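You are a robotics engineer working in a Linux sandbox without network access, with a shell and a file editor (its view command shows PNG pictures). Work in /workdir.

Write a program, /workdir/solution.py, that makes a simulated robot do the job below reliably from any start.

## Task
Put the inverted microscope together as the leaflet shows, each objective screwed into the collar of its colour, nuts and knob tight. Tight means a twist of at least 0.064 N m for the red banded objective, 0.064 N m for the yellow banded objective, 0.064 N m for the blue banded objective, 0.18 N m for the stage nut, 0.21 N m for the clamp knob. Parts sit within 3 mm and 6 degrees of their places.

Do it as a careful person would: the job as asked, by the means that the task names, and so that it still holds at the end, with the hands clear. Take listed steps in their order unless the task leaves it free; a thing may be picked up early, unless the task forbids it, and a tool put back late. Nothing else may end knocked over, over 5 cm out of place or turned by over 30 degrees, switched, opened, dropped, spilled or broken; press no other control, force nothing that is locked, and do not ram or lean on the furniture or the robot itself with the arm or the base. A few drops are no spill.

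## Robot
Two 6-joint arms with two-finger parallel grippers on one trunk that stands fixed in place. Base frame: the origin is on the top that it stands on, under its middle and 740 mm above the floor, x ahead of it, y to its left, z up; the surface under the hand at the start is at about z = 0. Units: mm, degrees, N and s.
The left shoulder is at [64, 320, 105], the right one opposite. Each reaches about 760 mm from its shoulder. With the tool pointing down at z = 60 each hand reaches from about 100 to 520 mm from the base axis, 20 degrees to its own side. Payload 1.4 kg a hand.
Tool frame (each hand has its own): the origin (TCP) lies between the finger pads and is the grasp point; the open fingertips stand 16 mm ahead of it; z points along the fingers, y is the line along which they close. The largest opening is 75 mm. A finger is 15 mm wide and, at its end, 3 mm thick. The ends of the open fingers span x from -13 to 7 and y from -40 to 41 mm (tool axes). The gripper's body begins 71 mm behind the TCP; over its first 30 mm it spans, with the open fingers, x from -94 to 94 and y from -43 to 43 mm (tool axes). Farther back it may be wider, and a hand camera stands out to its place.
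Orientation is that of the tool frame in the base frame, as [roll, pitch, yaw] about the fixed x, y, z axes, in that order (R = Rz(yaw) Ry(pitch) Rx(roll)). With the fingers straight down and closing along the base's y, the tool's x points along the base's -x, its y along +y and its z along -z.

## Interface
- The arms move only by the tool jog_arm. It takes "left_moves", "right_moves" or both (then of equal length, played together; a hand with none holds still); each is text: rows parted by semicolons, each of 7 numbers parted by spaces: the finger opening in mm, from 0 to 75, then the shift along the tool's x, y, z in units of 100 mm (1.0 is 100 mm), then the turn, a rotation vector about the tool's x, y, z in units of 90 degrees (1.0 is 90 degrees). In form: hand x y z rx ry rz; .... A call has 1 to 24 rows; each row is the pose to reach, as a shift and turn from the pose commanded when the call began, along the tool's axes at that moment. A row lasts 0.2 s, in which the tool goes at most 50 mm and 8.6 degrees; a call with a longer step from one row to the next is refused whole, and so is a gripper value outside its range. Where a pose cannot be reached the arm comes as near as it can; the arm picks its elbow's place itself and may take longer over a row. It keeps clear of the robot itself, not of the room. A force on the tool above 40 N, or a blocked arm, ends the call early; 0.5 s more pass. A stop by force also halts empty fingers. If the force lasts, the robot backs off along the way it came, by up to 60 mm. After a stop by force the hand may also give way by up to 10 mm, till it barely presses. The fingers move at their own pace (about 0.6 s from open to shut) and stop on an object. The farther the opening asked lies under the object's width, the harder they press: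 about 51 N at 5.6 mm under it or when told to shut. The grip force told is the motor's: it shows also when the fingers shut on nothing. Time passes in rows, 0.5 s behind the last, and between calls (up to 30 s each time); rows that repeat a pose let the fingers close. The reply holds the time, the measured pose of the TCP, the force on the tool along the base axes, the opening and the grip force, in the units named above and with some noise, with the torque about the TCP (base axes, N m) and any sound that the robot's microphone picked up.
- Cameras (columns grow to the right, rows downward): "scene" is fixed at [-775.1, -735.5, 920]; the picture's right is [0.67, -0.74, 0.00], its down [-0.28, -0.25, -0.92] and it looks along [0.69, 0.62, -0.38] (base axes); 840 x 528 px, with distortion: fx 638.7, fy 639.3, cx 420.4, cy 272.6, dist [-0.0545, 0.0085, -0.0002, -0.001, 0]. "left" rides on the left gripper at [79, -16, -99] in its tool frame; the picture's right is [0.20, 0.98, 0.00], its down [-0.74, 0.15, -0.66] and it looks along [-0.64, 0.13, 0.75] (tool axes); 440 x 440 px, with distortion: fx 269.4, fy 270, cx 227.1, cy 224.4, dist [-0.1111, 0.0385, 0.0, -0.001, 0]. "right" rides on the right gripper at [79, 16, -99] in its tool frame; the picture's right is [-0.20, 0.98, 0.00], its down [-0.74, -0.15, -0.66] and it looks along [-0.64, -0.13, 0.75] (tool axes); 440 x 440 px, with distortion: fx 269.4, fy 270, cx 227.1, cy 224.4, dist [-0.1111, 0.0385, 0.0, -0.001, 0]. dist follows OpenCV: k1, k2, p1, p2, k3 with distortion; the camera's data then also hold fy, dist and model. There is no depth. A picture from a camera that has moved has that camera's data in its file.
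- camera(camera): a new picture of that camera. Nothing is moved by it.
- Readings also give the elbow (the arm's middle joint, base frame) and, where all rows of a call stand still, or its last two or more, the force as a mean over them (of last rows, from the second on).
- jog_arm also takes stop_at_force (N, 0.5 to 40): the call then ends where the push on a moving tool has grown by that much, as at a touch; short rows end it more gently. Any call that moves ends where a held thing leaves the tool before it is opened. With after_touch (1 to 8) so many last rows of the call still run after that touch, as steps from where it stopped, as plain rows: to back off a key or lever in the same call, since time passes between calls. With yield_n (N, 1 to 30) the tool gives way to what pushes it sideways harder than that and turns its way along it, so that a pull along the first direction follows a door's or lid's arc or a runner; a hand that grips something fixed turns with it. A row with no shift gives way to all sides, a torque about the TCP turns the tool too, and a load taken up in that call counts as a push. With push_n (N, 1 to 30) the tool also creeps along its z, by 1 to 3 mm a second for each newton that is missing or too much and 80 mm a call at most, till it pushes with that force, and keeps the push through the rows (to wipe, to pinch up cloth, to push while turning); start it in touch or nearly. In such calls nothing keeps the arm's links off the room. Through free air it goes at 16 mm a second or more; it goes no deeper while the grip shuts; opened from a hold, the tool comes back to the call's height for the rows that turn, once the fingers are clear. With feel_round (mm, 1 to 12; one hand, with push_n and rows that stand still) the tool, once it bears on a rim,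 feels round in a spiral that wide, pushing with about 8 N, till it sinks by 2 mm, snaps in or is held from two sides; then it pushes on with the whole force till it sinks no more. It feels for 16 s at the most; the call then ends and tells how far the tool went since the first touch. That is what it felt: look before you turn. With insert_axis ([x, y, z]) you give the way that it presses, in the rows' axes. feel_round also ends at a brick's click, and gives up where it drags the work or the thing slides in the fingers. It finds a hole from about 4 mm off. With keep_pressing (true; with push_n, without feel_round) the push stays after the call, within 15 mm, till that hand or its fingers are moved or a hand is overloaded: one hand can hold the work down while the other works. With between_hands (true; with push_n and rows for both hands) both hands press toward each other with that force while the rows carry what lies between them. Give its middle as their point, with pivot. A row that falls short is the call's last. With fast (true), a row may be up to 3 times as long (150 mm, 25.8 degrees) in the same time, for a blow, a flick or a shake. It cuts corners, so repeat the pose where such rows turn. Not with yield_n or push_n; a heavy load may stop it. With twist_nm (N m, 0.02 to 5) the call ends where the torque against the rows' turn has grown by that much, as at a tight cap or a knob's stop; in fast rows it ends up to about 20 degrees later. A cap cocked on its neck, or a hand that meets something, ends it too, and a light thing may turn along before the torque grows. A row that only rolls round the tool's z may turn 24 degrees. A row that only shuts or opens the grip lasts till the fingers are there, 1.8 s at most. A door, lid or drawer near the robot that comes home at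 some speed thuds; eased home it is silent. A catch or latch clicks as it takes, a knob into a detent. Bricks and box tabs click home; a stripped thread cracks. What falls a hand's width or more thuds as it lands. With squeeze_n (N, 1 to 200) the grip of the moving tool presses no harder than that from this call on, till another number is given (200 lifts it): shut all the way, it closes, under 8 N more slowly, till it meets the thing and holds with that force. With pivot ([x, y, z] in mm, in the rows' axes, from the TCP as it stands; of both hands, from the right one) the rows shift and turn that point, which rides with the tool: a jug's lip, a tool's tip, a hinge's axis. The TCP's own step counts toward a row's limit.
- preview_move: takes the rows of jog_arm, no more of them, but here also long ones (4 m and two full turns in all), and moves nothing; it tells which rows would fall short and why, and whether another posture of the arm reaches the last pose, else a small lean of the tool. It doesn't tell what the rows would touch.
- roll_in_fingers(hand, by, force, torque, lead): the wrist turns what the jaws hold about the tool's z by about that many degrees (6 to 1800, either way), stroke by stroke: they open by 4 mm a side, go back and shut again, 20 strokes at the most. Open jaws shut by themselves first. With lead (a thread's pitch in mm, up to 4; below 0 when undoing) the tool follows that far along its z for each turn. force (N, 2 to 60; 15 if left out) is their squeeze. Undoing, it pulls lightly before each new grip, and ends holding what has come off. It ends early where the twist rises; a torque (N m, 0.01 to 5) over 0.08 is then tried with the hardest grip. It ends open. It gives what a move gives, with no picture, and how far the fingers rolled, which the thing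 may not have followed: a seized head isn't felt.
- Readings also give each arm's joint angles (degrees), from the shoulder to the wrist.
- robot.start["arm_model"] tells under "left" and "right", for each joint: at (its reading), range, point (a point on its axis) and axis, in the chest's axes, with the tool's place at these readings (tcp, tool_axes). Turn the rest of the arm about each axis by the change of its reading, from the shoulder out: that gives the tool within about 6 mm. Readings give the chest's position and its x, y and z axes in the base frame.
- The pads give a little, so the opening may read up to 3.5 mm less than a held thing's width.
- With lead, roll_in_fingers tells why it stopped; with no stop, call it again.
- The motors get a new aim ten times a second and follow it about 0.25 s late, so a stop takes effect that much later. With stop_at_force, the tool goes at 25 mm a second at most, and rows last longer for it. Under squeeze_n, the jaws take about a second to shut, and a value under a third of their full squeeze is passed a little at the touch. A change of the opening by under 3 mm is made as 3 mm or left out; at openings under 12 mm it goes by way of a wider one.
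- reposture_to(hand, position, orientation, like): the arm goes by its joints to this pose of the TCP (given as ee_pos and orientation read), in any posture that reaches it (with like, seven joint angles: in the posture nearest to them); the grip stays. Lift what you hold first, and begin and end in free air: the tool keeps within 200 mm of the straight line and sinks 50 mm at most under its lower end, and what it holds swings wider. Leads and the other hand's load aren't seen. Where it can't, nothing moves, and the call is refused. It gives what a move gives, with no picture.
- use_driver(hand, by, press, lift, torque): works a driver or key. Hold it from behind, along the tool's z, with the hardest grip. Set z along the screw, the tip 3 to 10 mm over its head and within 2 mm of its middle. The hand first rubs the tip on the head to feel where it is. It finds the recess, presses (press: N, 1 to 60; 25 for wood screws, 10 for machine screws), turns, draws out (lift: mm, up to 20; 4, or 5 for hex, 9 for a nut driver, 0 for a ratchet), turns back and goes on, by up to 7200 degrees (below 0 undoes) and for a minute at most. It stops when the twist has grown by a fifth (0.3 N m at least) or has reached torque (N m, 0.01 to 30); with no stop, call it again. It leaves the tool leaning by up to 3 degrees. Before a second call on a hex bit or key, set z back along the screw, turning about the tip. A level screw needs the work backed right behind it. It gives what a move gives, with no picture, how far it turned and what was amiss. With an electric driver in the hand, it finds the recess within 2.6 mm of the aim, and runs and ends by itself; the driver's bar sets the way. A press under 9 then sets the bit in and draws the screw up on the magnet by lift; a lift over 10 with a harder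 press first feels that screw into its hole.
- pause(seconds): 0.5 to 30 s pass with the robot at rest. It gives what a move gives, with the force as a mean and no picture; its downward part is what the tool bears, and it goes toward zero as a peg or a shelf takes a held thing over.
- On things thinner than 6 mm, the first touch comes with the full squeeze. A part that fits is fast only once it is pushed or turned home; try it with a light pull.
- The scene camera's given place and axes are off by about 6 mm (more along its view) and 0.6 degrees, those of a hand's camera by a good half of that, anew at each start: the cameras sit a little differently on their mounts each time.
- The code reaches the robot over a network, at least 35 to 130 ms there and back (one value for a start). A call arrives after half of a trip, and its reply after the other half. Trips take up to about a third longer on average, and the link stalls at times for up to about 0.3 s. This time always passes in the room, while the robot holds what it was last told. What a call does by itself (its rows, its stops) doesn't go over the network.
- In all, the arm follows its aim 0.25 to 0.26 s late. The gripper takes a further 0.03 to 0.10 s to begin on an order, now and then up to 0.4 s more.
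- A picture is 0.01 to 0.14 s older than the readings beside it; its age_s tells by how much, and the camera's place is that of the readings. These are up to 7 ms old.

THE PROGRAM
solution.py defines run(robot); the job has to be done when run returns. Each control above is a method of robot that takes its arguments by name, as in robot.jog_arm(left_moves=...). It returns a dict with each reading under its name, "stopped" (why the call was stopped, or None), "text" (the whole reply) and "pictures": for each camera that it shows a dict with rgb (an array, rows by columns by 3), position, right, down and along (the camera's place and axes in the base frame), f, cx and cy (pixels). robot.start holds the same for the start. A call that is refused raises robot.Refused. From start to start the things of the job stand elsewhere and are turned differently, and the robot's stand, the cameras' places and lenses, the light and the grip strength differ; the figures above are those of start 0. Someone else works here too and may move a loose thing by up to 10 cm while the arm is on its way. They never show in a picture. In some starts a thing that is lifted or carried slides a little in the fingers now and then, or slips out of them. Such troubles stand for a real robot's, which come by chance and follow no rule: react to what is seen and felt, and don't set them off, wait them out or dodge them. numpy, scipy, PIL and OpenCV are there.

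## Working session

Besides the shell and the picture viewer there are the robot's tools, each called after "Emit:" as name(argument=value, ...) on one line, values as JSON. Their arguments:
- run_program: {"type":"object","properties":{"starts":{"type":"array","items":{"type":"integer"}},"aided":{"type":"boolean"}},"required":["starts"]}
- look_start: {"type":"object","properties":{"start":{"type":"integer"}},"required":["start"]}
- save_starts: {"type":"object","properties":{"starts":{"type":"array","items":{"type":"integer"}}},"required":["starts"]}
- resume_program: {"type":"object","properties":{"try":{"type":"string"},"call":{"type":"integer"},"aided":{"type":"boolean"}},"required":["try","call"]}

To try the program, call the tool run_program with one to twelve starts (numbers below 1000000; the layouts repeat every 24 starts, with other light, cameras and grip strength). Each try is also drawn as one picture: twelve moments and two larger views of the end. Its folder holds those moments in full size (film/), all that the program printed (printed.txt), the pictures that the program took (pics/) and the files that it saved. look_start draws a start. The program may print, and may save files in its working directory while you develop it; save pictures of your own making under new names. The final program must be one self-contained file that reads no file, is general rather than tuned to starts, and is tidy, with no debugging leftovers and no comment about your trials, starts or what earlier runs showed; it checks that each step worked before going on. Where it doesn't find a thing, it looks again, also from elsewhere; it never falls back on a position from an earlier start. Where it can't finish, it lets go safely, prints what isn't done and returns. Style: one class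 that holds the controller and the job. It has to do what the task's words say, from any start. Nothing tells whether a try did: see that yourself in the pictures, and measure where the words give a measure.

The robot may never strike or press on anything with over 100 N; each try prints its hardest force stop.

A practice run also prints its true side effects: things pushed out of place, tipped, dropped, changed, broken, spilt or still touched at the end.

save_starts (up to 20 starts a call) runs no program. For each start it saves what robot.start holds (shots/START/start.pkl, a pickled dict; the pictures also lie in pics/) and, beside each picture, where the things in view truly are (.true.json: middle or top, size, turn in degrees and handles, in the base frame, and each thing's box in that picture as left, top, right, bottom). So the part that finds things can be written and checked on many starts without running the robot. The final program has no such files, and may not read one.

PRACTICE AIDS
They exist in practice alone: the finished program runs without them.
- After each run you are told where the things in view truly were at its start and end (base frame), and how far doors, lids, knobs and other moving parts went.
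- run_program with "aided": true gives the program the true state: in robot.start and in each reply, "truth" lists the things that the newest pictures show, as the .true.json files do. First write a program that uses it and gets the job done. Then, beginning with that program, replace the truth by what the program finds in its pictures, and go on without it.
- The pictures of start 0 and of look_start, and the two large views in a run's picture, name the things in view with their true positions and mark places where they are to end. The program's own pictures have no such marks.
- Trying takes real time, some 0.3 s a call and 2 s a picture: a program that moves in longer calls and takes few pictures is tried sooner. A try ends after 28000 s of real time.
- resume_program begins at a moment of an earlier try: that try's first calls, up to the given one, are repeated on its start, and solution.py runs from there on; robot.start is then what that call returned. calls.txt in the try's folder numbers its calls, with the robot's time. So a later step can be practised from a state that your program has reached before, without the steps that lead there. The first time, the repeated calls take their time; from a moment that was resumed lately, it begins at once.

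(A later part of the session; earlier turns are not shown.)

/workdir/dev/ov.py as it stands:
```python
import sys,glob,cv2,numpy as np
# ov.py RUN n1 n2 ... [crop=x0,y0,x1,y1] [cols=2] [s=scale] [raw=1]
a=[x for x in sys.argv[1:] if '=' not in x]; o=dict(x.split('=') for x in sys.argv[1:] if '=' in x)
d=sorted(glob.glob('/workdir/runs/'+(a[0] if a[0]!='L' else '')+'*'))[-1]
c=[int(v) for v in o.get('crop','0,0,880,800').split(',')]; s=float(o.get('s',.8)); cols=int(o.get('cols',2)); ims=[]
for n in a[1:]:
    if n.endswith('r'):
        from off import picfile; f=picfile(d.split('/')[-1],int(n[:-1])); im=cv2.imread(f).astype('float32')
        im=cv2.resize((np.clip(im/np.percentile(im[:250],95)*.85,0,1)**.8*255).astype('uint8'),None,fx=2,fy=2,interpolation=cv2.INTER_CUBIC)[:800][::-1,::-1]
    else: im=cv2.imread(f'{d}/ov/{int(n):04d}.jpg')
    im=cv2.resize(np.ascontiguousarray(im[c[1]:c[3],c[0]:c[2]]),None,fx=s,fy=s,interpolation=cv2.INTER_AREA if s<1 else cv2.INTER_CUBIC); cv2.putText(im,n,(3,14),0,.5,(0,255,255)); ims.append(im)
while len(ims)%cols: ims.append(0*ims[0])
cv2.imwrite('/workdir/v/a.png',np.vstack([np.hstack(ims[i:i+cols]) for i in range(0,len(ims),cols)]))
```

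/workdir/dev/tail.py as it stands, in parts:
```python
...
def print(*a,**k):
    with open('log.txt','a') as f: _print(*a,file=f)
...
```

View /workdir/v/a.png

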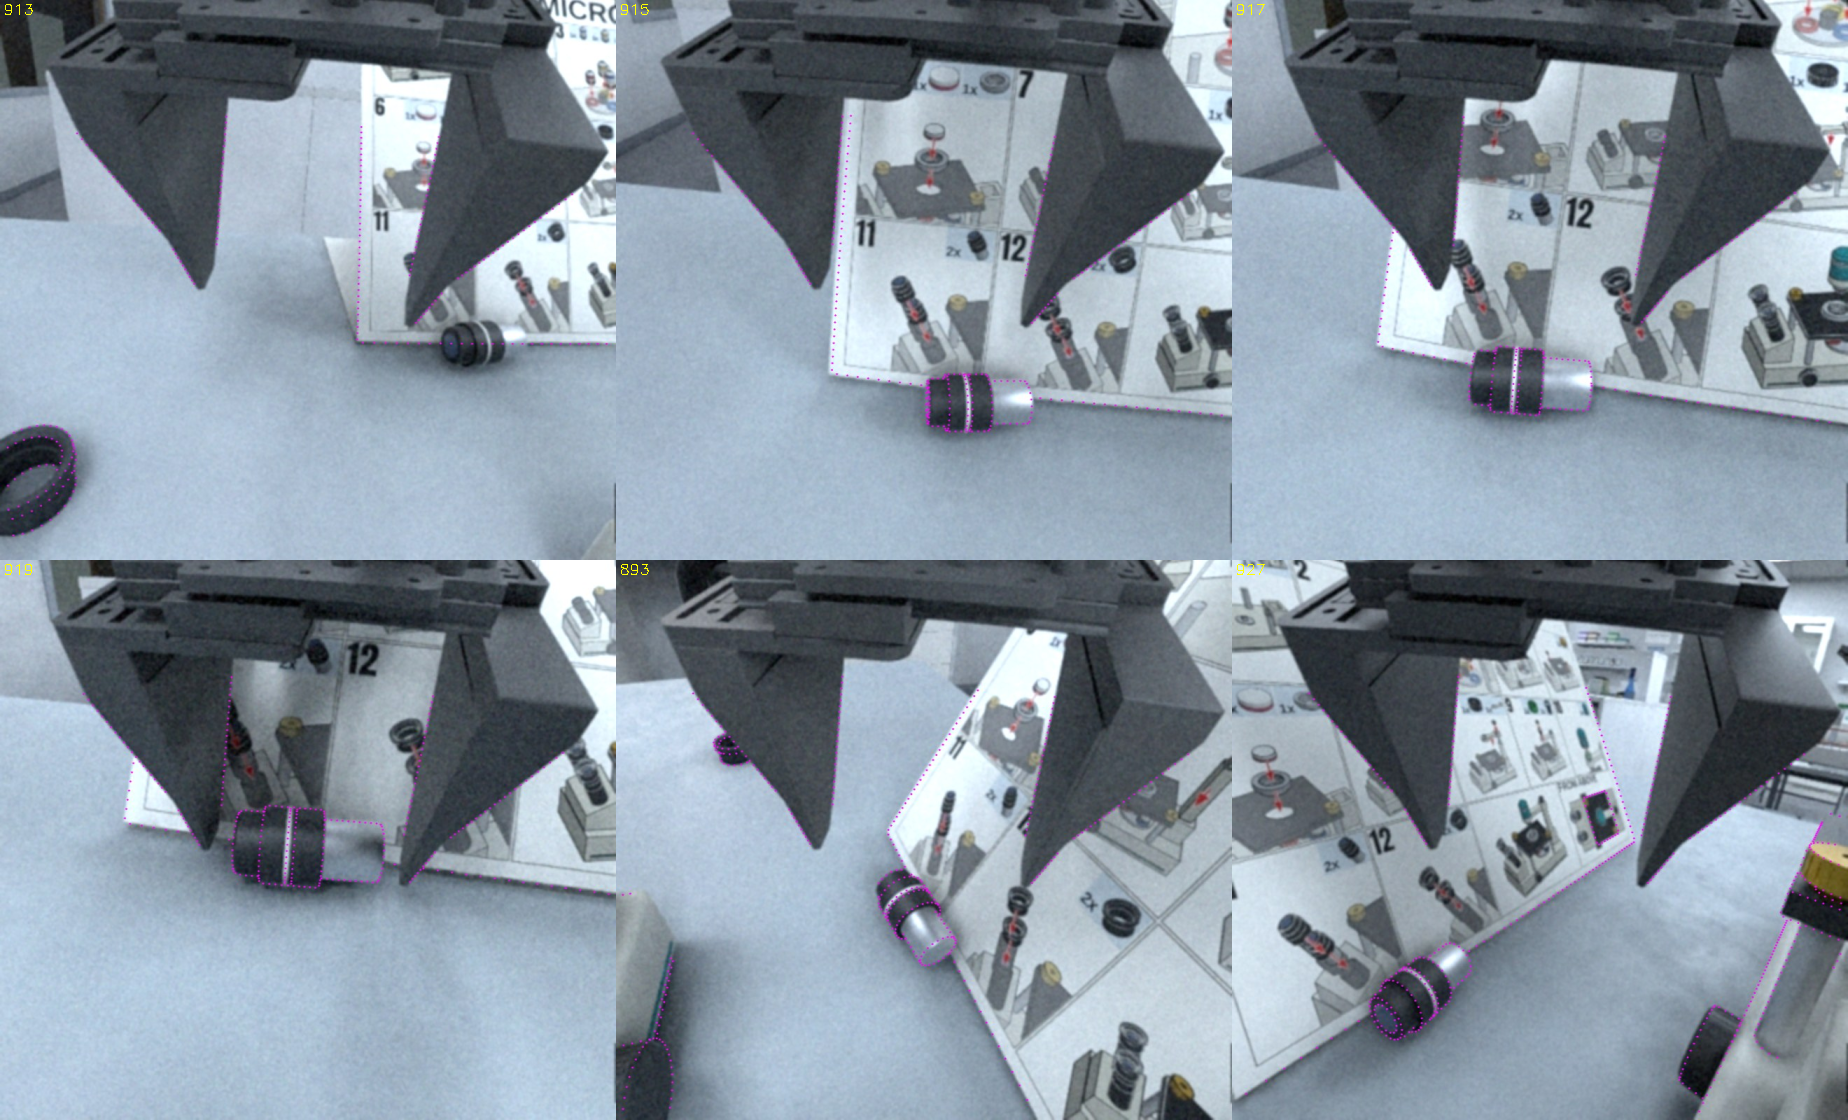

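```bash
cd /workdir/dev; python3 ov.py 051_start73 888 892 874 846 839 822 s=0.7 cols=3; cp ../v/a.png ../v/b.png; grep -n "lamp pillar\|TROUBLE" ../runs/051_start63/log.txt | head -12 | cut -c1-200;  sed -n 545,606p ../runs/051_start63/log.txt | cut -c1-220
```

```text
25:[13 39s] FOUND lamp pillar 0.75 [314.04 -77.97   0.01  99.24] []
212:[220 527s] turned lamp pillar lamp pillar 0.7 0.78
238:[245 571s] CK TROUBLE the stage nut is not where it was
316:[338 779s] turned lamp pillar lamp pillar 0.65 0.81
320:[340 784s] turned lamp pillar lamp pillar 0.5 0.75
325:[347 796s] turned lamp pillar lamp pillar 0.68 0.82
416:[453 1036s] forget lamp pillar
446:[483 1114s] FOUND lamp pillar on its side 0.64 [ 461.18  -69.     -0.01 -177.53] ['lamp pillar on its side 0.64', 'lamp pillar on its side 0.63', 'lamp pillar on its edge 0.51']
447:[483 1114s] relay lamp pillar on its side [232.96 -19.45   0.     0.     0.   -50.71] inf 7.43
448:[483 1114s] plan lamp pillar on its side right cost 49.1 pitch 21 width 32 skew 0 [ 31.  36.  81.  45. -10.  27.]
454:[489 1140s] forget lamp pillar on its side
455:[489 1140s] FOUND lamp pillar on its side 0.68 [ 455.66  -60.93    0.04 -173.09] ['lamp pillar 0.48', 'lamp pillar on its side 0.68', 'lamp pillar on its side 0.63', 'lamp pillar on its edge 0.51'
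[560 1367s] travel right [[ 31.  41.  50.  75.  -6.  28.] [-27. -14.  92.  78.  -1.   2.]] 1 [-81.38  35.49] 20
[561 1371s] travel left [[ 95. -14.  93.  81.   3.  -1.] [-33.  14.  66.  80.   2.  -3.]] 1 [36.11 33.65] 20
[563 1377s] look left 146/193 s3 plate71 arm68
[563 1377s] FOUND lamp pillar on its side 0.69 [ 458.41  -73.8     0.01 -179.46] ['lamp pillar on its side 0.69', 'lamp pillar on its side 0.52', 'lamp pillar on its side 0.61', 'lamp pillar on its edge 0.45', 'lamp pill
[563 1377s] travel left [[-33.  14.  66.  80.   2.  -3.] [-49.   2.  86.  61. -20.  27.]] 1 [33.04 32.09] 20
[565 1388s] look left 105/148 s2 pillar~59 arm82 filter56
[565 1388s] travel left [[-49.   2.  86.  61. -20.  27.] [-41.  22.  59.  74.  13. -23.]] 1 [30.54 26.62] 20
[567 1393s] look left 112/161 s11 pillar~40 arm75
[567 1393s] forget lamp pillar on its side
[567 1393s] FOUND lamp pillar on its side 0.65 [ 458.77  -71.01    0.02 -178.02] ['lamp pillar on its side 0.65']
[567 1393s] travel left [[-41.  22.  59.  74.  13. -22.] [-36.  11.  74.  67.  12. -18.]] 1 [28.23 28.86] 20
[569 1400s] look left 135/171 s12 pillar~60 arm73
[569 1400s] travel left [[-36.  11.  74.  67.  12. -18.] [-36.  13.  68.  76. -11.  24.]] 1 [26.46 35.46] 20
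[571 1404s] look left 122/167 s8 pillar~52 arm75
[571 1404s] relay lamp pillar on its side [253.19 -79.21   0.     0.     0.   -73.26] inf 7.12
[571 1404s] plan lamp pillar on its side right cost 43.1 pitch 14 width 32 skew 0 [31. 42. 69. 55. -6. 27.]
[571 1404s] travel left [[-36.  13.  67.  76. -11.  24.] [ 94. -14.  93.  81.   4.  -2.]] 1 [37.96 35.48] 20
[573 1414s] travel right [[-27. -14.  92.  78.  -1.   2.] [ 31.  42.  54.  70.  -6.  27.]] 1 [  36.48 -102.15] 20
[575 1419s] look right 103/149 s2 pillar~27 arm58
[575 1419s] forget lamp pillar on its side
[575 1419s] CK TROUBLE the lamp pillar on its edge is not where it was
Trouble: the lamp pillar on its edge is not where it was.
[578 1430s] travel right [[ 31.  42.  49.  75.  -6.  26.] [-27. -14.  92.  78.  -1.   2.]] 1 [-83.26  35.49] 20
[579 1434s] travel left [[ 93. -13.  92.  81.   4.  -2.] [ 44.  25.  53.  81.   8. -13.]] 1 [36.73 25.49] 20
[581 1438s] look left 230/257 s4 knob85 housing75 eyepiece73 eyepiece73 eyecup80
[581 1438s] travel left [[ 44.  26.  53.  82.   8. -13.] [ 46.  30.  46.  79.   3.  -1.]] 1 [24.22 31.36] 20
[583 1443s] look left 200/228 s1 housing76 eyepiece73 eyepiece73 eyecup83
[583 1443s] travel left [[ 46.  29.  47.  78.   4.  -2.] [ 69.   9.  76.  70.  13. -20.]] 1 [31.18 25.89] 20
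[585 1450s] look left 47/49 s0 eyecup84
[585 1450s] travel left [[ 69.  10.  75.  71.  13. -19.] [-52.  -8.  91.  82.  -8.  26.]] 1 [24.51 27.45] 20
[588 1460s] look left 95/117 s1 arm71 filter61
[588 1460s] FOUND lamp pillar on its edge 0.68 [ 313.81  167.36   50.   -177.17] ['lamp pillar 0.46', 'lamp pillar on its side 0.66', 'lamp pillar on its side 0.57', 'lamp pillar on its side 0.65', 'lamp pillar on its ed
[588 1460s] travel left [[-52.  -8.  92.  82.  -8.  26.] [-51. -31. 107.  72.  -5.   7.]] 1 [22.4 41.3] 20
[590 1468s] look left 81/113 s3 pillar~22 arm65 filter66
[590 1468s] forget lamp pillar on its edge
[590 1468s] FOUND lamp pillar on its side 0.64 [452.62 -76.8    0.   178.86] ['lamp pillar on its side 0.64', 'lamp pillar on its side 0.60', 'lamp pillar on its edge 0.53']
[590 1468s] relay lamp pillar on its side [253.4  -74.27   0.     0.     0.   -50.95] inf 7.51
[590 1468s] plan lamp pillar on its side right cost 43.98 pitch 14 width 32 skew 0 [31. 40. 72. 54. -7. 29.]
[590 1468s] travel left [[-51. -31. 107.  72.  -5.   8.] [ 94. -14.  93.  81.   4.  -2.]] 1 [41.04 35.48] 20
[592 1484s] travel right [[-27. -14.  91.  78.  -2.   2.] [ 31.  40.  58.  69.  -7.  29.]] 1 [  38.6  -102.29] 20
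[594 1488s] look right 101/147 s5 pillar~27 arm57
[594 1488s] forget lamp pillar on its side
[594 1488s] CK TROUBLE the lamp pillar on its edge is not where it was
Trouble: the lamp pillar on its edge is not where it was.
[597 1500s] travel right [[ 31.  40.  53.  74.  -7.  30.] [-27. -14.  92.  78.  -1.   2.]] 1 [-82.88  35.49] 20
[598 1504s] travel left [[ 94. -14.  93.  81.   3.  -1.] [-53.   1.  82.  78.   3.  -7.]] 1 [35.06 32.66] 20
[601 1510s] look left 90/126 s1 arm72 filter42
[601 1510s] FOUND lamp pillar on its edge 0.78 [279.3  154.6   50.     2.71] ['lamp pillar on its side 0.66', 'lamp pillar on its side 0.56', 'lamp pillar on its side 0.60', 'lamp pillar on its side 0.62', 'lamp pillar o
[601 1510s] travel left [[-53.   1.  82.  78.   3.  -7.] [-35.  -4.  87.  80.  15. -34.]] 1 [32.71 29.1 ] 20
[603 1519s] look left 354/449 s4 nosepiece50 plate71 nut72 nut65 ring61 pillar~34 arm67
[603 1519s] forget lamp pillar on its edge
[603 1519s] FOUND lamp pillar on its side 0.75 [ 462.54  -73.74    0.02 -179.44] ['lamp pillar on its side 0.75', 'lamp pillar on its side 0.65', 'lamp pillar on its edge 0.52', 'lamp pillar on its edge 0.61']
[603 1519s] travel left [[-35.  -4.  88.  79.  15. -34.] [-25.  16.  65.  69. -15.  23.]] 1 [27.95 45.  ] 20
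[605 1533s] look left 119/151 s7 pillar~60 arm73
[605 1533s] relay lamp pillar on its side [250.72 -59.17   0.     0.     0.   -69.48] inf 6.8
[605 1533s] plan lamp pillar on its side right cost 43.32 pitch 14 width 32 skew 0 [30. 43. 68. 56. -6. 28.]
[605 1533s] travel left [[-25.  16.  64.  70. -15.  23.] [ 94. -14.  93.  81.   4.  -2.]] 1 [45. 45.] 20
[607 1544s] travel right [[-27. -14.  92.  78.  -1.   2.] [ 30.  43.  53.  71.  -6.  28.]] 1 [45.   18.25] 20
[609 1548s] look right 105/151 s1 pillar~27 arm60
[609 1548s] forget lamp pillar on its side
[609 1548s] CK TROUBLE the lamp pillar on its side is not where it was
Trouble: the lamp pillar on its side is not where it was.
```

View /workdir/v/b.png

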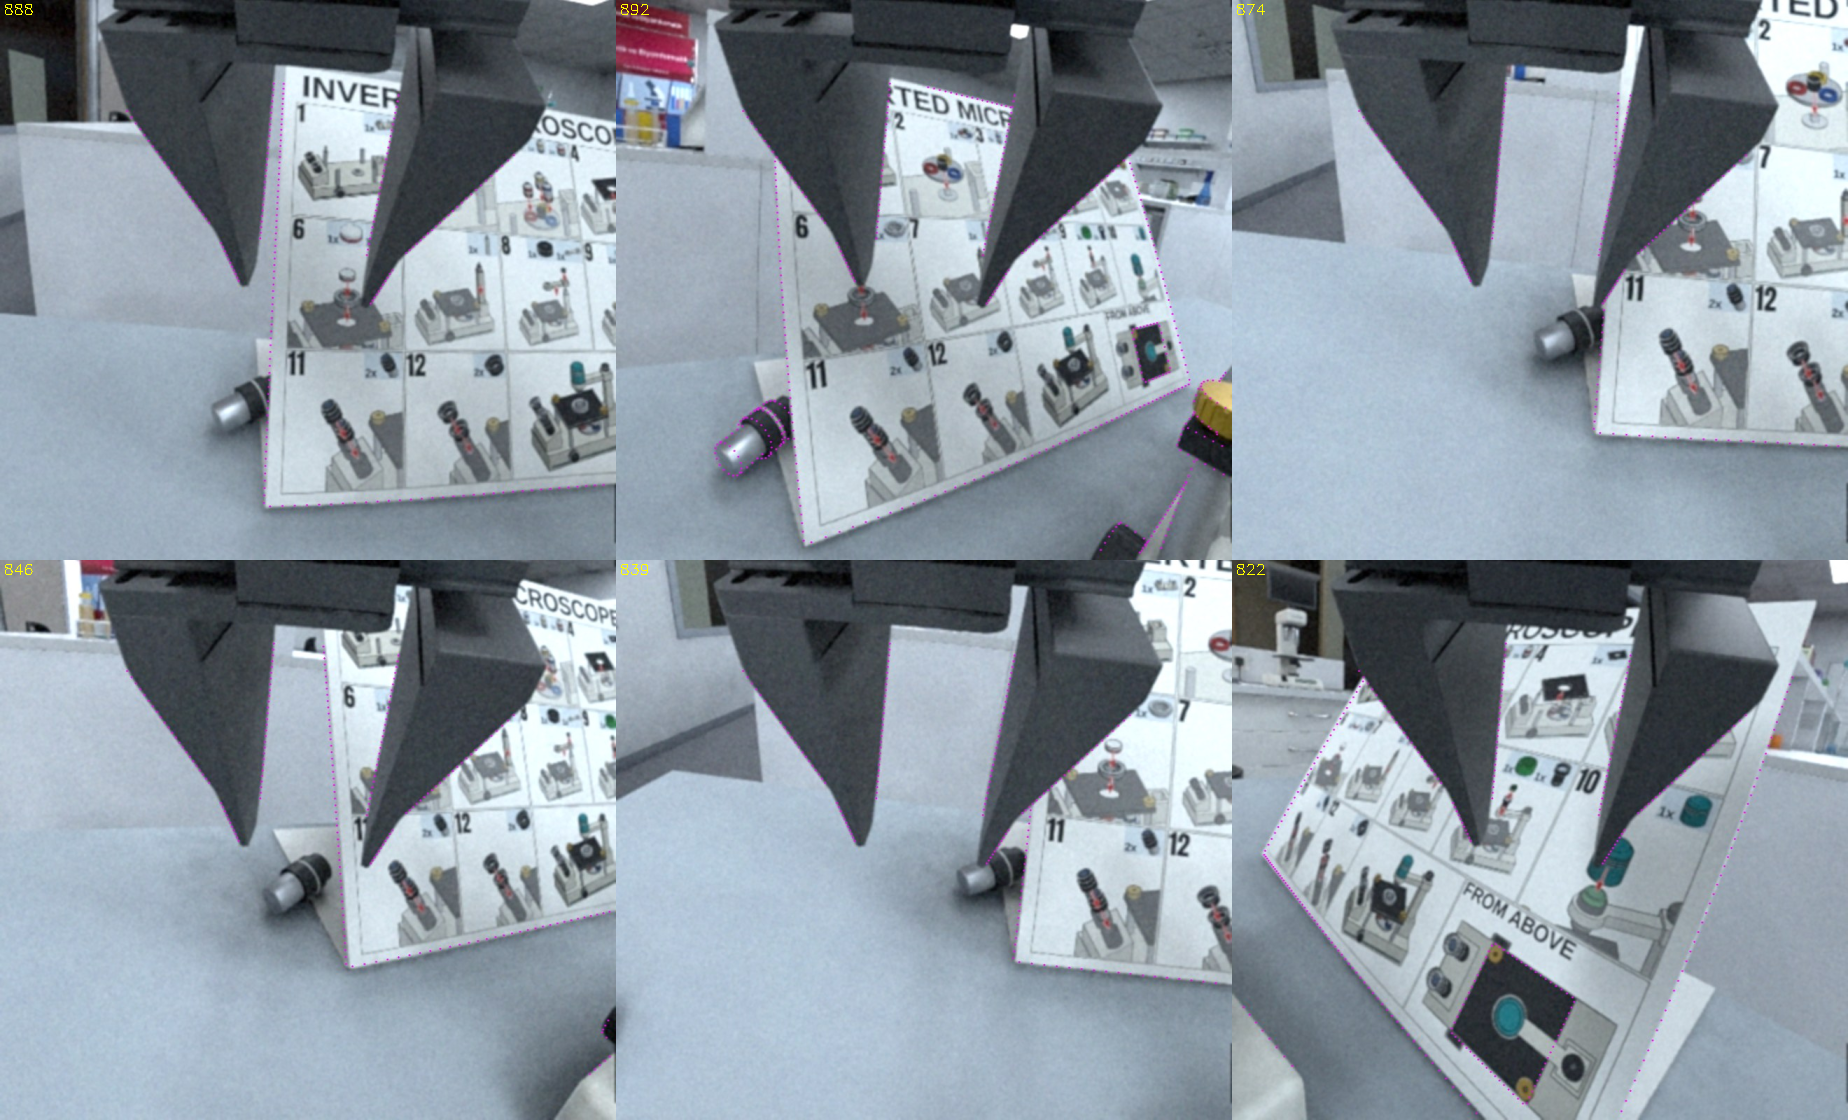

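```bash
cd /workdir/dev; python3 ov.py 051_start63 563 569 571 575 605 609 s=0.7 cols=3; sed -n 398,420p ../runs/051_start63/log.txt | cut -c1-220; sed -n 446,462p ../runs/051_start63/log.txt | cut -c1-220
```

```text
[434 998s] far dish ring 0.57 0.6 0.32 0.34 [ 0.09 -0.08 -0.07  0.06 -0.12  0.04]
[434 998s] look left 271/398 s6 plate67 nut53 nut51 ring57 housing70 eyepiece63
[434 998s] lined [-0.23  0.04 14.77 -0.17  0.2  -0.  ]
[435 1002s]   above [ 0.2  -0.33 10.07 -0.17  0.17 -0.  ] [1.  0.2 1. ]
[436 1004s] pecked [ 0.  0. -0.] [-0.54 -1.44  3.13  0.12 -0.17 -0.  ] [ 2.1 -1.5  1.3]
[437 1006s] pressed [-0.16 -0.21 -0.03 -0.08 -0.07 -0.  ] [-7.2  0.1  8.4] [-0.39 -0.82  2.49 -0.25  0.03  0.09]
[438 1006s] look left 310/366 s5 plate75 nut58 ring73
[438 1006s] seen [ 0.37 -0.08  0.31  0.18  0.02  0.  ]
[442 1011s] look left 103/132 s2 ring70
[442 1011s] inspected [ 0.08 -0.09  0.52  0.26  0.07 -0.  ] 0.7
[442 1011s] CK dish ring done
[442 1011s] plan culture dish left cost 30.98 pitch 21 width 35 skew 0 [-68.  36.  79.  46.  -2.   6.]
[442 1011s] travel left [[ -3. -18. 117.  48.   6.  -5.] [-62.  -2.  86.  66.  -8.  20.] [-72.  22.  75.  66. -11.  36.] [-68.  35.  66.  60.  -2.   6.]] 140 [17.01 10.41] 20
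[446 1023s] look left 74/90 s6 dish71 pillar22 filter62
[448 1028s] look left 130/180 s5 dish65 pillar29 filter58
[451 1034s] gripped 33.6 35 [-0.32  0.2  -1.   -0.01 -0.29 -0.17] 11.0
[453 1036s] slip culture dish [-0.51  0.01 -0.53 -0.07  0.08  0.01] 1.23
[453 1036s] look left 86/103 s0 dish71 pillar23 filter61
[453 1036s] forget lamp pillar
[453 1036s] in hand [-1.66  0.16 -1.04  0.15 -0.61 -0.07] 33.6 [-2.   4.  -2.4]
[453 1036s] travel left [[-67.  36.  65.  61.  -3.   7.] [-11.   0.  93.  70.  -4.  18.] [ -1.  -4.  99.  68.  -2.  10.]] 11 [25.57 16.2 ] 20
[456 1048s] far culture dish 0.57 0.87 0.22 0.39 [ 0.41 -0.49 -1.52  3.08  0.75  0.03]
[456 1048s] look left 403/482 s5 plate71 nut68 nut62 ring68 dish63 arm77
[483 1114s] FOUND lamp pillar on its side 0.64 [ 461.18  -69.     -0.01 -177.53] ['lamp pillar on its side 0.64', 'lamp pillar on its side 0.63', 'lamp pillar on its edge 0.51']
[483 1114s] relay lamp pillar on its side [232.96 -19.45   0.     0.     0.   -50.71] inf 7.43
[483 1114s] plan lamp pillar on its side right cost 49.1 pitch 21 width 32 skew 0 [ 31.  36.  81.  45. -10.  27.]
[483 1114s] travel left [[-52.  29.  49.  75.  -3.   7.] [ 94. -14.  93.  81.   3.  -1.]] 1 [20.37 35.48] 20
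[485 1130s] travel right [[-30. -14.  94.  77.   0.  -0.] [ 33.   6.  72.  71.  -7.  12.]] 1 [35.21 45.  ] 20
[487 1134s] look right not registered
[487 1134s] travel right [[ 33.   5.  73.  72.  -7.  11.] [ 20.   3.  78.  77.  20. -39.]] 1 [45. 45.] 20
[489 1140s] look right 261/394 s12 nosepiece43 blue49 plate70 nut46 pillar~36 arm51
[489 1140s] forget lamp pillar on its side
[489 1140s] FOUND lamp pillar on its side 0.68 [ 455.66  -60.93    0.04 -173.09] ['lamp pillar 0.48', 'lamp pillar on its side 0.68', 'lamp pillar on its side 0.63', 'lamp pillar on its edge 0.51', 'lamp pillar on its ed
[489 1140s] travel right [[ 20.   3.  78.  76.  20. -38.] [ 38.  28.  49.  78. -13.  28.]] 1 [40.17 25.02] 20
[491 1154s] look right 93/150 s21 pillar~41 arm57
[491 1154s] forget lamp pillar on its side
[491 1154s] FOUND lamp pillar on its side 0.79 [ 455.91  -63.95    0.02 -178.22] ['lamp pillar on its side 0.79']
[491 1154s] travel right [[ 38.  27.  50.  78. -13.  28.] [ 44.  15.  67.  70. -12.  24.]] 1 [24.9  26.72] 20
[493 1161s] look right 141/172 s7 pillar~84 arm58
[493 1161s] travel right [[ 44.  15.  67.  71. -13.  25.] [ 33.  35.  66.  60. -10.  28.]] 1 [45.   20.05] 20
```

View /workdir/v/a.png

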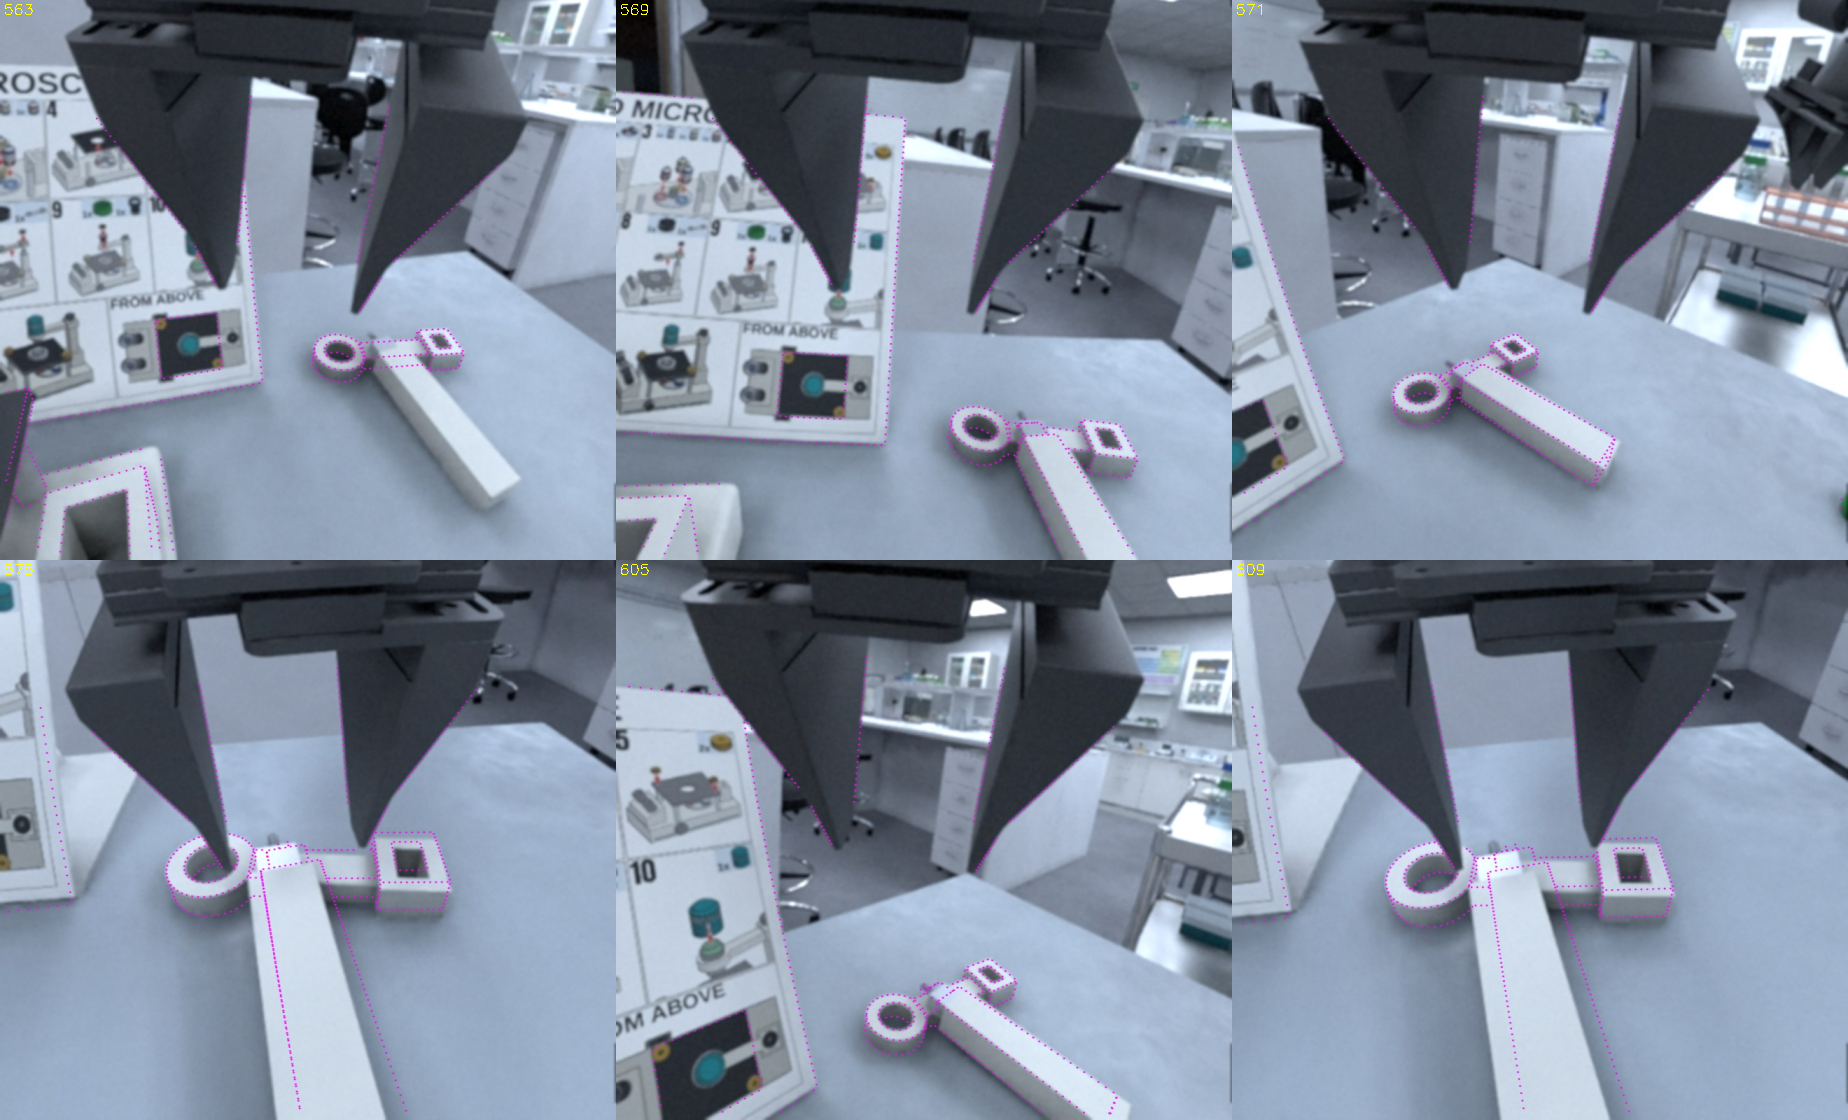

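```bash
cd /workdir; grep -n "TEXT" runs/051_start63/log.txt | cut -c1-200; grep -nE "pillar[0-9]+|turned|CK" runs/051_start63/log.txt | sed -n 1,70p | cut -c1-170
```

```text
109:   [105] TEXT ['stopped in row 14 (left hand): the torque grew by the amount asked; the commanded pose is now the measured one']
151:   [155] TEXT ['stopped in row 24 (left hand): the torque grew by the amount asked; the commanded pose is now the measured one']
197:   [208] TEXT ['stopped in row 12 (left hand): the torque grew by the amount asked; the commanded pose is now the measured one']
302:   [326] TEXT ['stopped in row 14 (left hand): the torque grew by the amount asked; the commanded pose is now the measured one']
371:   [406] TEXT ['stopped in row 16 (left hand): the torque grew by the amount asked; the commanded pose is now the measured one']
27:[15 47s] look left 313/394 s29 plate83 nut76 nut59 dish66 pillar76 arm77
30:[17 52s] look left 335/382 s14 plate84 nut76 pillar78 arm81 filter78
45:[30 90s] look left 178/202 s15 pillar83 arm76
49:[35 104s] look left 236/259 s5 plate82 pillar82 filter71
52:[37 110s] look left 37/48 s5 ring23 pillar84 filter44
57:[40 119s] CK survey
67:[52 144s] CK nosepiece brought
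78:[63 160s] CK nosepiece done
87:[76 188s] look left 584/666 s7 stand87 nosepiece72 red68 plate80 pillar84
88:[76 188s] CK red objective brought
89:[78 191s] look left 592/666 s3 stand88 nosepiece71 red69 plate75 pillar86
97:[85 200s] CK red objective on thread
117:[110 277s] CK red objective tight
120:[114 281s] CK red objective done
130:[126 307s] CK yellow objective brought
139:[135 319s] CK yellow objective on thread
160:[161 392s] CK yellow objective tight
163:[165 396s] CK yellow objective done
173:[178 426s] CK blue objective brought
182:[187 438s] CK blue objective on thread
205:[213 516s] CK blue objective tight
208:[217 520s] CK blue objective done
211:[220 527s] look left 272/321 s3 nosepiece47 plate77 nut81 nut75 pillar64 arm80
212:[220 527s] turned lamp pillar lamp pillar 0.7 0.78
220:[229 545s] CK stage plate brought
233:[242 565s] CK stage plate done
238:[245 571s] CK TROUBLE the stage nut is not where it was
241:[250 578s] look left 147/175 s3 nut74 pillar21 arm72
252:[261 602s] CK stage nut 1 brought
270:[281 630s] CK stage nut 1 on thread
310:[331 768s] CK stage nut 1 tight
313:[335 772s] CK stage nut 1 done
315:[338 779s] look left 169/195 s2 nut77 dish64 pillar28 arm73
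316:[338 779s] turned lamp pillar lamp pillar 0.65 0.81
319:[340 784s] look left 165/186 s4 nut76 pillar66 arm76
320:[340 784s] turned lamp pillar lamp pillar 0.5 0.75
324:[347 796s] look left 144/158 s4 nut74 pillar69 arm81
325:[347 796s] turned lamp pillar lamp pillar 0.68 0.82
329:[350 802s] CK stage nut 2 brought
339:[360 816s] CK stage nut 2 on thread
382:[414 962s] CK stage nut 2 tight
385:[418 966s] CK stage nut 2 done
397:[432 995s] CK dish ring brought
408:[442 1011s] CK dish ring done
411:[446 1023s] look left 74/90 s6 dish71 pillar22 filter62
412:[448 1028s] look left 130/180 s5 dish65 pillar29 filter58
415:[453 1036s] look left 86/103 s0 dish71 pillar23 filter61
421:[456 1048s] CK culture dish brought
431:[466 1068s] CK culture dish done
465:[495 1166s] CK TROUBLE the lamp pillar on its side is not where it was
490:[514 1221s] CK TROUBLE the lamp pillar on its side has been moved
513:[532 1283s] CK TROUBLE the lamp pillar on its side is not where it was
529:[545 1323s] CK TROUBLE the lamp pillar on its side is not where it was
543:[557 1362s] CK TROUBLE the lamp pillar on its side is not where it was
565:[575 1419s] CK TROUBLE the lamp pillar on its edge is not where it was
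587:[594 1488s] CK TROUBLE the lamp pillar on its edge is not where it was
605:[609 1548s] CK TROUBLE the lamp pillar on its side is not where it was
621:[624 1590s] CK TROUBLE the lamp pillar on its side is not where it was
635:[636 1631s] CK TROUBLE the lamp pillar on its side is not where it was
651:[651 1673s] CK TROUBLE the lamp pillar on its side is not where it was
677:[669 1745s] CK TROUBLE the lamp pillar on its edge is not where it was
701:[686 1812s] CK TROUBLE the lamp pillar on its edge is not where it was
714:[697 1851s] CK TROUBLE the lamp pillar on its side is not where it was
```

```bash
cd /workdir/dev; python3 ov.py 051_start63 220 250 338 340 347 446 s=0.7 cols=3; sed -n 208,243p ../runs/051_start63/log.txt | cut -c1-200;  sed -n 313,329p ../runs/051_start63/log.txt | cut -c1-200; sed -n 385,397p ../runs/051_start63/log.txt | cut -c1-200
```

```text
[217 520s] CK blue objective done
[217 520s] plan stage plate left cost 21.68 pitch 14 width 57.5 skew 0 [-54.  -2. 130.  46.  12. -53.]
[217 520s] travel left [[ -6.   9.  95.  79.   2. -34.] [-18.  -1.  92.  77.   4. -32.] [-54.  -6. 119.  62.  12. -53.]] 12 [ 6.14 28.11] 20
[220 527s] look left 272/321 s3 nosepiece47 plate77 nut81 nut75 pillar64 arm80
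[220 527s] turned lamp pillar lamp pillar 0.7 0.78
[222 532s] look left 217/273 s4 plate71 nut64 nut68
[224 535s] gripped 55.8 57.5 [ 0.46 -0.5  -0.56  0.25 -0.04  0.07] 59.7
[226 537s] slip stage plate [-0.92 -0.03  1.09  0.07 -0.87 -0.02] 1.22
[226 537s] look left 266/322 s6 nosepiece49 plate69 nut75 arm74
[226 537s] in hand [-0.17 -0.6   0.01  0.36 -0.46  0.18] 55.8 [ 0.6 -1.  -3.6]
[226 537s] travel left [[-54.  -6. 119.  63.  13. -52.] [-23. -18.  97.  80.   8. -36.] [  8.   3.  92.  75.   1.   4.]] 41 [17.44 19.1 ] 20
[229 545s] look left 409/492 s9 stand80 plate71 housing76 eyepiece73 eyepiece74 eyecup68
[229 545s] CK stage plate brought
[231 548s] look left 419/492 s4 stand83 plate72 housing78 eyepiece74 eyepiece74
[231 548s] lined [-0.01  1.22 29.29  0.03 -0.23 -0.25]
[232 551s]   above [-0.78 -0.47 23.2  -0.21 -0.24 -0.3 ] [ 3.3  0.  -1.7]
[233 553s] pecked [ 0. -0.  0.] [ 1.4  -0.06 18.38 -0.03 -0.07 -0.15] [ 1.8  1.4 -1.6]
[234 554s] pressed [ 0.35  0.01 12.47 -0.03 -0.07  0.05] [-0.3  0.5 -0.3] [-0.05  1.68 -0.61 -0.15 -0.06 -0.07]
[235 556s] pressed [ 0.26  0.12  8.56 -0.04 -0.07  0.05] [-1.3  1.4 -0.2] [ 0.21  1.91  0.39 -0.21 -0.09  0.  ]
[236 558s] pressed [-0.48 -0.05  2.42 -0.14 -0.07  0.15] [-0.3 -0.2 -1.5] [-0.16  1.49 -0.74 -0.25 -0.24  0.16]
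[237 560s] pressed [ 0.76 -0.07 -0.47  0.26  0.13 -0.1 ] [0.4 1.1 2.9] [ 0.08  2.21  0.85 -0.14  0.03  0.05]
[238 560s] look left 378/464 s9 stand78 nosepiece71 yellow49 plate71 condenser65 housing74 eyepiece76 eyepiece72
[238 560s] seen [-0.73  0.6  -0.92  0.34 -0.04  0.1 ]
[242 565s] look left 120/172 s6 plate62
[242 565s] inspected [ 0.38  0.39 -0.81  0.19  0.04  0.12] 0.62
[242 565s] CK stage plate done
[242 565s] plan stage nut left cost 20.9 pitch 21 width 26 skew 0 [-30.  26.  97.  40.   7. -16.]
[242 565s] travel left [[  8.   2.  93.  73.  -0.   4.] [-19.  13.  84.  63.   1.   3.] [-29.  23.  86.  54.   7. -16.]] 7 [31.25 30.31] 20
[245 571s] look left 109/141 s5 nut0 arm71
[245 571s] forget stage nut
[245 571s] CK TROUBLE the stage nut is not where it was
Trouble: the stage nut is not where it was.
[248 576s] travel left [[-30.  23.  81.  59.   6. -16.] [-35.  21.  79.  69.   4. -11.]] 1 [45. 45.] 20
[250 578s] look left 147/175 s3 nut74 pillar21 arm72
[250 578s] FOUND stage nut 0.79 [412.71  -0.91  -0.01  -0.01] []
[250 578s] plan stage nut left cost 29.38 pitch 40 width 26 skew 0 [-46.  18. 110.  53.  41. -88.]
[335 772s] CK stage nut 1 done
[335 772s] travel left [[ 20.  -2. 103.  52. -26.  38.] [  6.   9.  87.  56. -23.  38.] [-37.  26.  72.  65. -16.  38.]] 6 [15.92 36.37] 20
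[338 779s] look left 169/195 s2 nut77 dish64 pillar28 arm73
[338 779s] turned lamp pillar lamp pillar 0.65 0.81
[338 779s] plan stage nut left cost 21.26 pitch 21 width 26 skew 0 [-40.  35.  83.  44.   3.  -5.]
[338 779s] travel left [[-36.  26.  72.  65. -16.  38.] [-40.  33.  71.  58.   3.  -5.]] 1 [41.24 23.69] 20
[340 784s] look left 165/186 s4 nut76 pillar66 arm76
[340 784s] turned lamp pillar lamp pillar 0.5 0.75
[342 788s] look left 138/153 s1 nut76 arm76
[345 794s] gripped 24.3 26 [ 1.64  0.58  0.51  0.06  0.03 -0.1 ] 59.8
[347 796s] slip stage nut [-0.49 -0.04 -0.64 -0.03 -0.86  0.05] 1.31
[347 796s] look left 144/158 s4 nut74 pillar69 arm81
[347 796s] turned lamp pillar lamp pillar 0.68 0.82
[347 796s] in hand [0.62 0.2  0.45 0.06 0.02 0.02] 24.3 [ 0.7 -1.1 -2.8]
[347 796s] travel left [[-40.  34.  69.  59.   3.  -6.] [-31.   7.  89.  61.  -1.   5.] [-17. -14. 107.  69.  -2.   8.]] 3 [21.98 15.49] 20
[350 802s] look left 321/421 s9 nosepiece58 plate67 nut56 nut53 arm79
[350 802s] CK stage nut 2 brought
[418 966s] CK stage nut 2 done
[418 966s] plan dish ring left cost 35.75 pitch 35 width 58 skew 0 [ 43.  21. 104.  50. -32.  76.]
[418 966s] travel left [[ -8.  -9. 104.  81. -26.  74.] [ 34.  -5.  93.  61. -34.  77.] [ 43.  18.  93.  64. -32.  75.]] 38 [16.67 35.37] 20
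[421 973s] look left 328/384 s13 plate51 ring77 condenser75 housing75
[423 977s] look left 345/393 s3 ring68 condenser80 housing72 eyecup86
[426 983s] gripped 56.1 58 [ 0.57  0.13 -1.12 -0.21  0.13 -0.31] 59.8
[428 985s] slip dish ring [ 0.06  0.06 -1.63  0.07  0.48 -0.01] 1.15
[428 985s] look left 270/340 s14 plate64 ring64 condenser77 housing70
[428 985s] in hand [-0.14  0.01 -1.78  0.23  0.29 -0.16] 56.1 [ 0.1  0.4 -2.5]
[428 985s] travel left [[ 43.  22.  88.  71. -33.  87.] [ 40.  10.  85.  76. -34.  94.] [  1. -16. 106.  55.   2.   1.] [ -3. -18. 116.  50.   6.  -6.]] 56 [22.04 15.  ] 20
[432 995s] far dish ring 0.55 0.56 0.33 0.34 [ 0.21 -0.04 -0.17  0.2   0.04  0.04]
[432 995s] look left 326/472 s9 plate56 nut52 nut52 ring57 housing68 eyepiece65
[432 995s] CK dish ring brought
```

View /workdir/v/a.png

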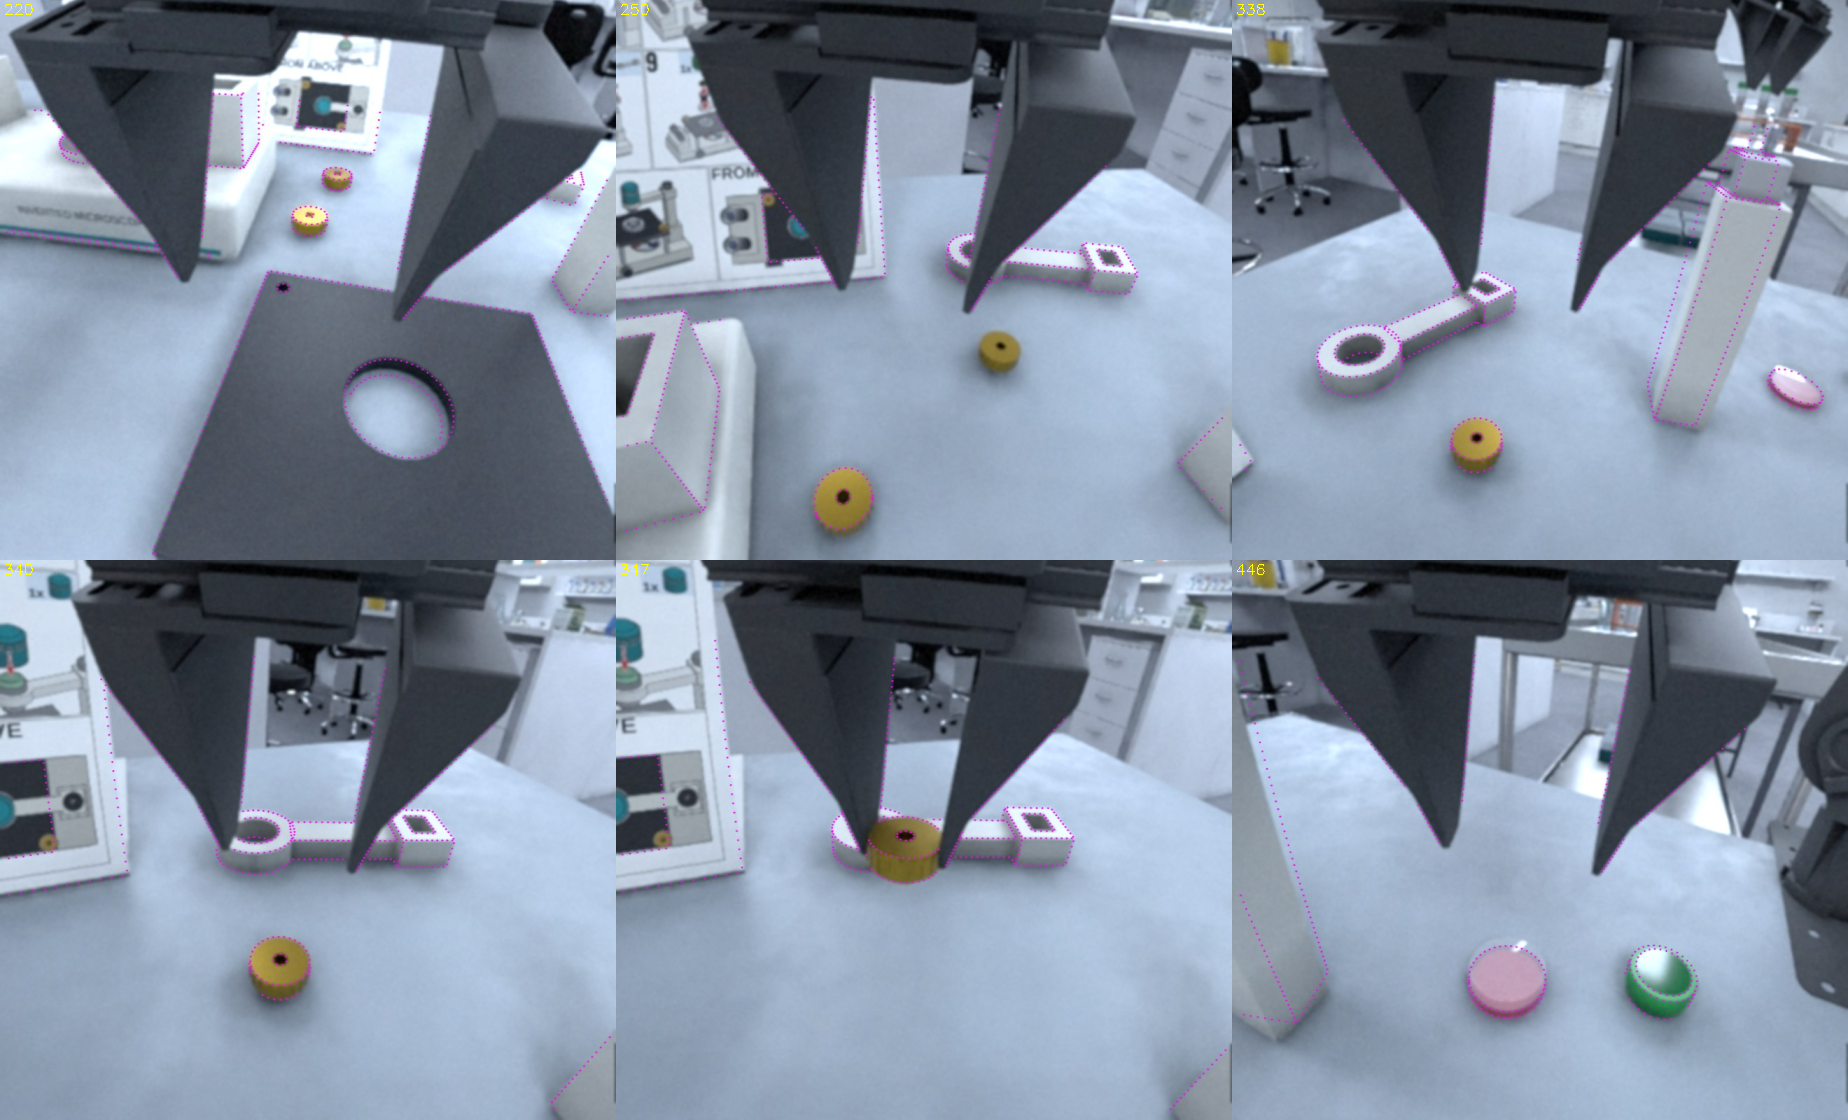

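```bash
cd /workdir; ls runs/051_start73/film | head -30; python3 - <<'E'
import cv2,glob,numpy as np
fs=sorted(glob.glob('runs/051_start73/film/*'))
ims=[cv2.imread(f) for f in fs[-2:]]
print([i.shape for i in ims])
h=max(i.shape[0] for i in ims)
cv2.imwrite('v/a.png',np.hstack([cv2.copyMakeBorder(i,0,h-i.shape[0],0,0,0) for i in ims]))
E
```

```text
00_0s.png
01_63s.png
02_143s.png
03_229s.png
04_364s.png
05_559s.png
06_856s.png
07_1058s.png
08_1304s.png
09_1606s.png
10_2112s.png
11_2510s.png
[(400, 640, 3), (400, 640, 3)]
```

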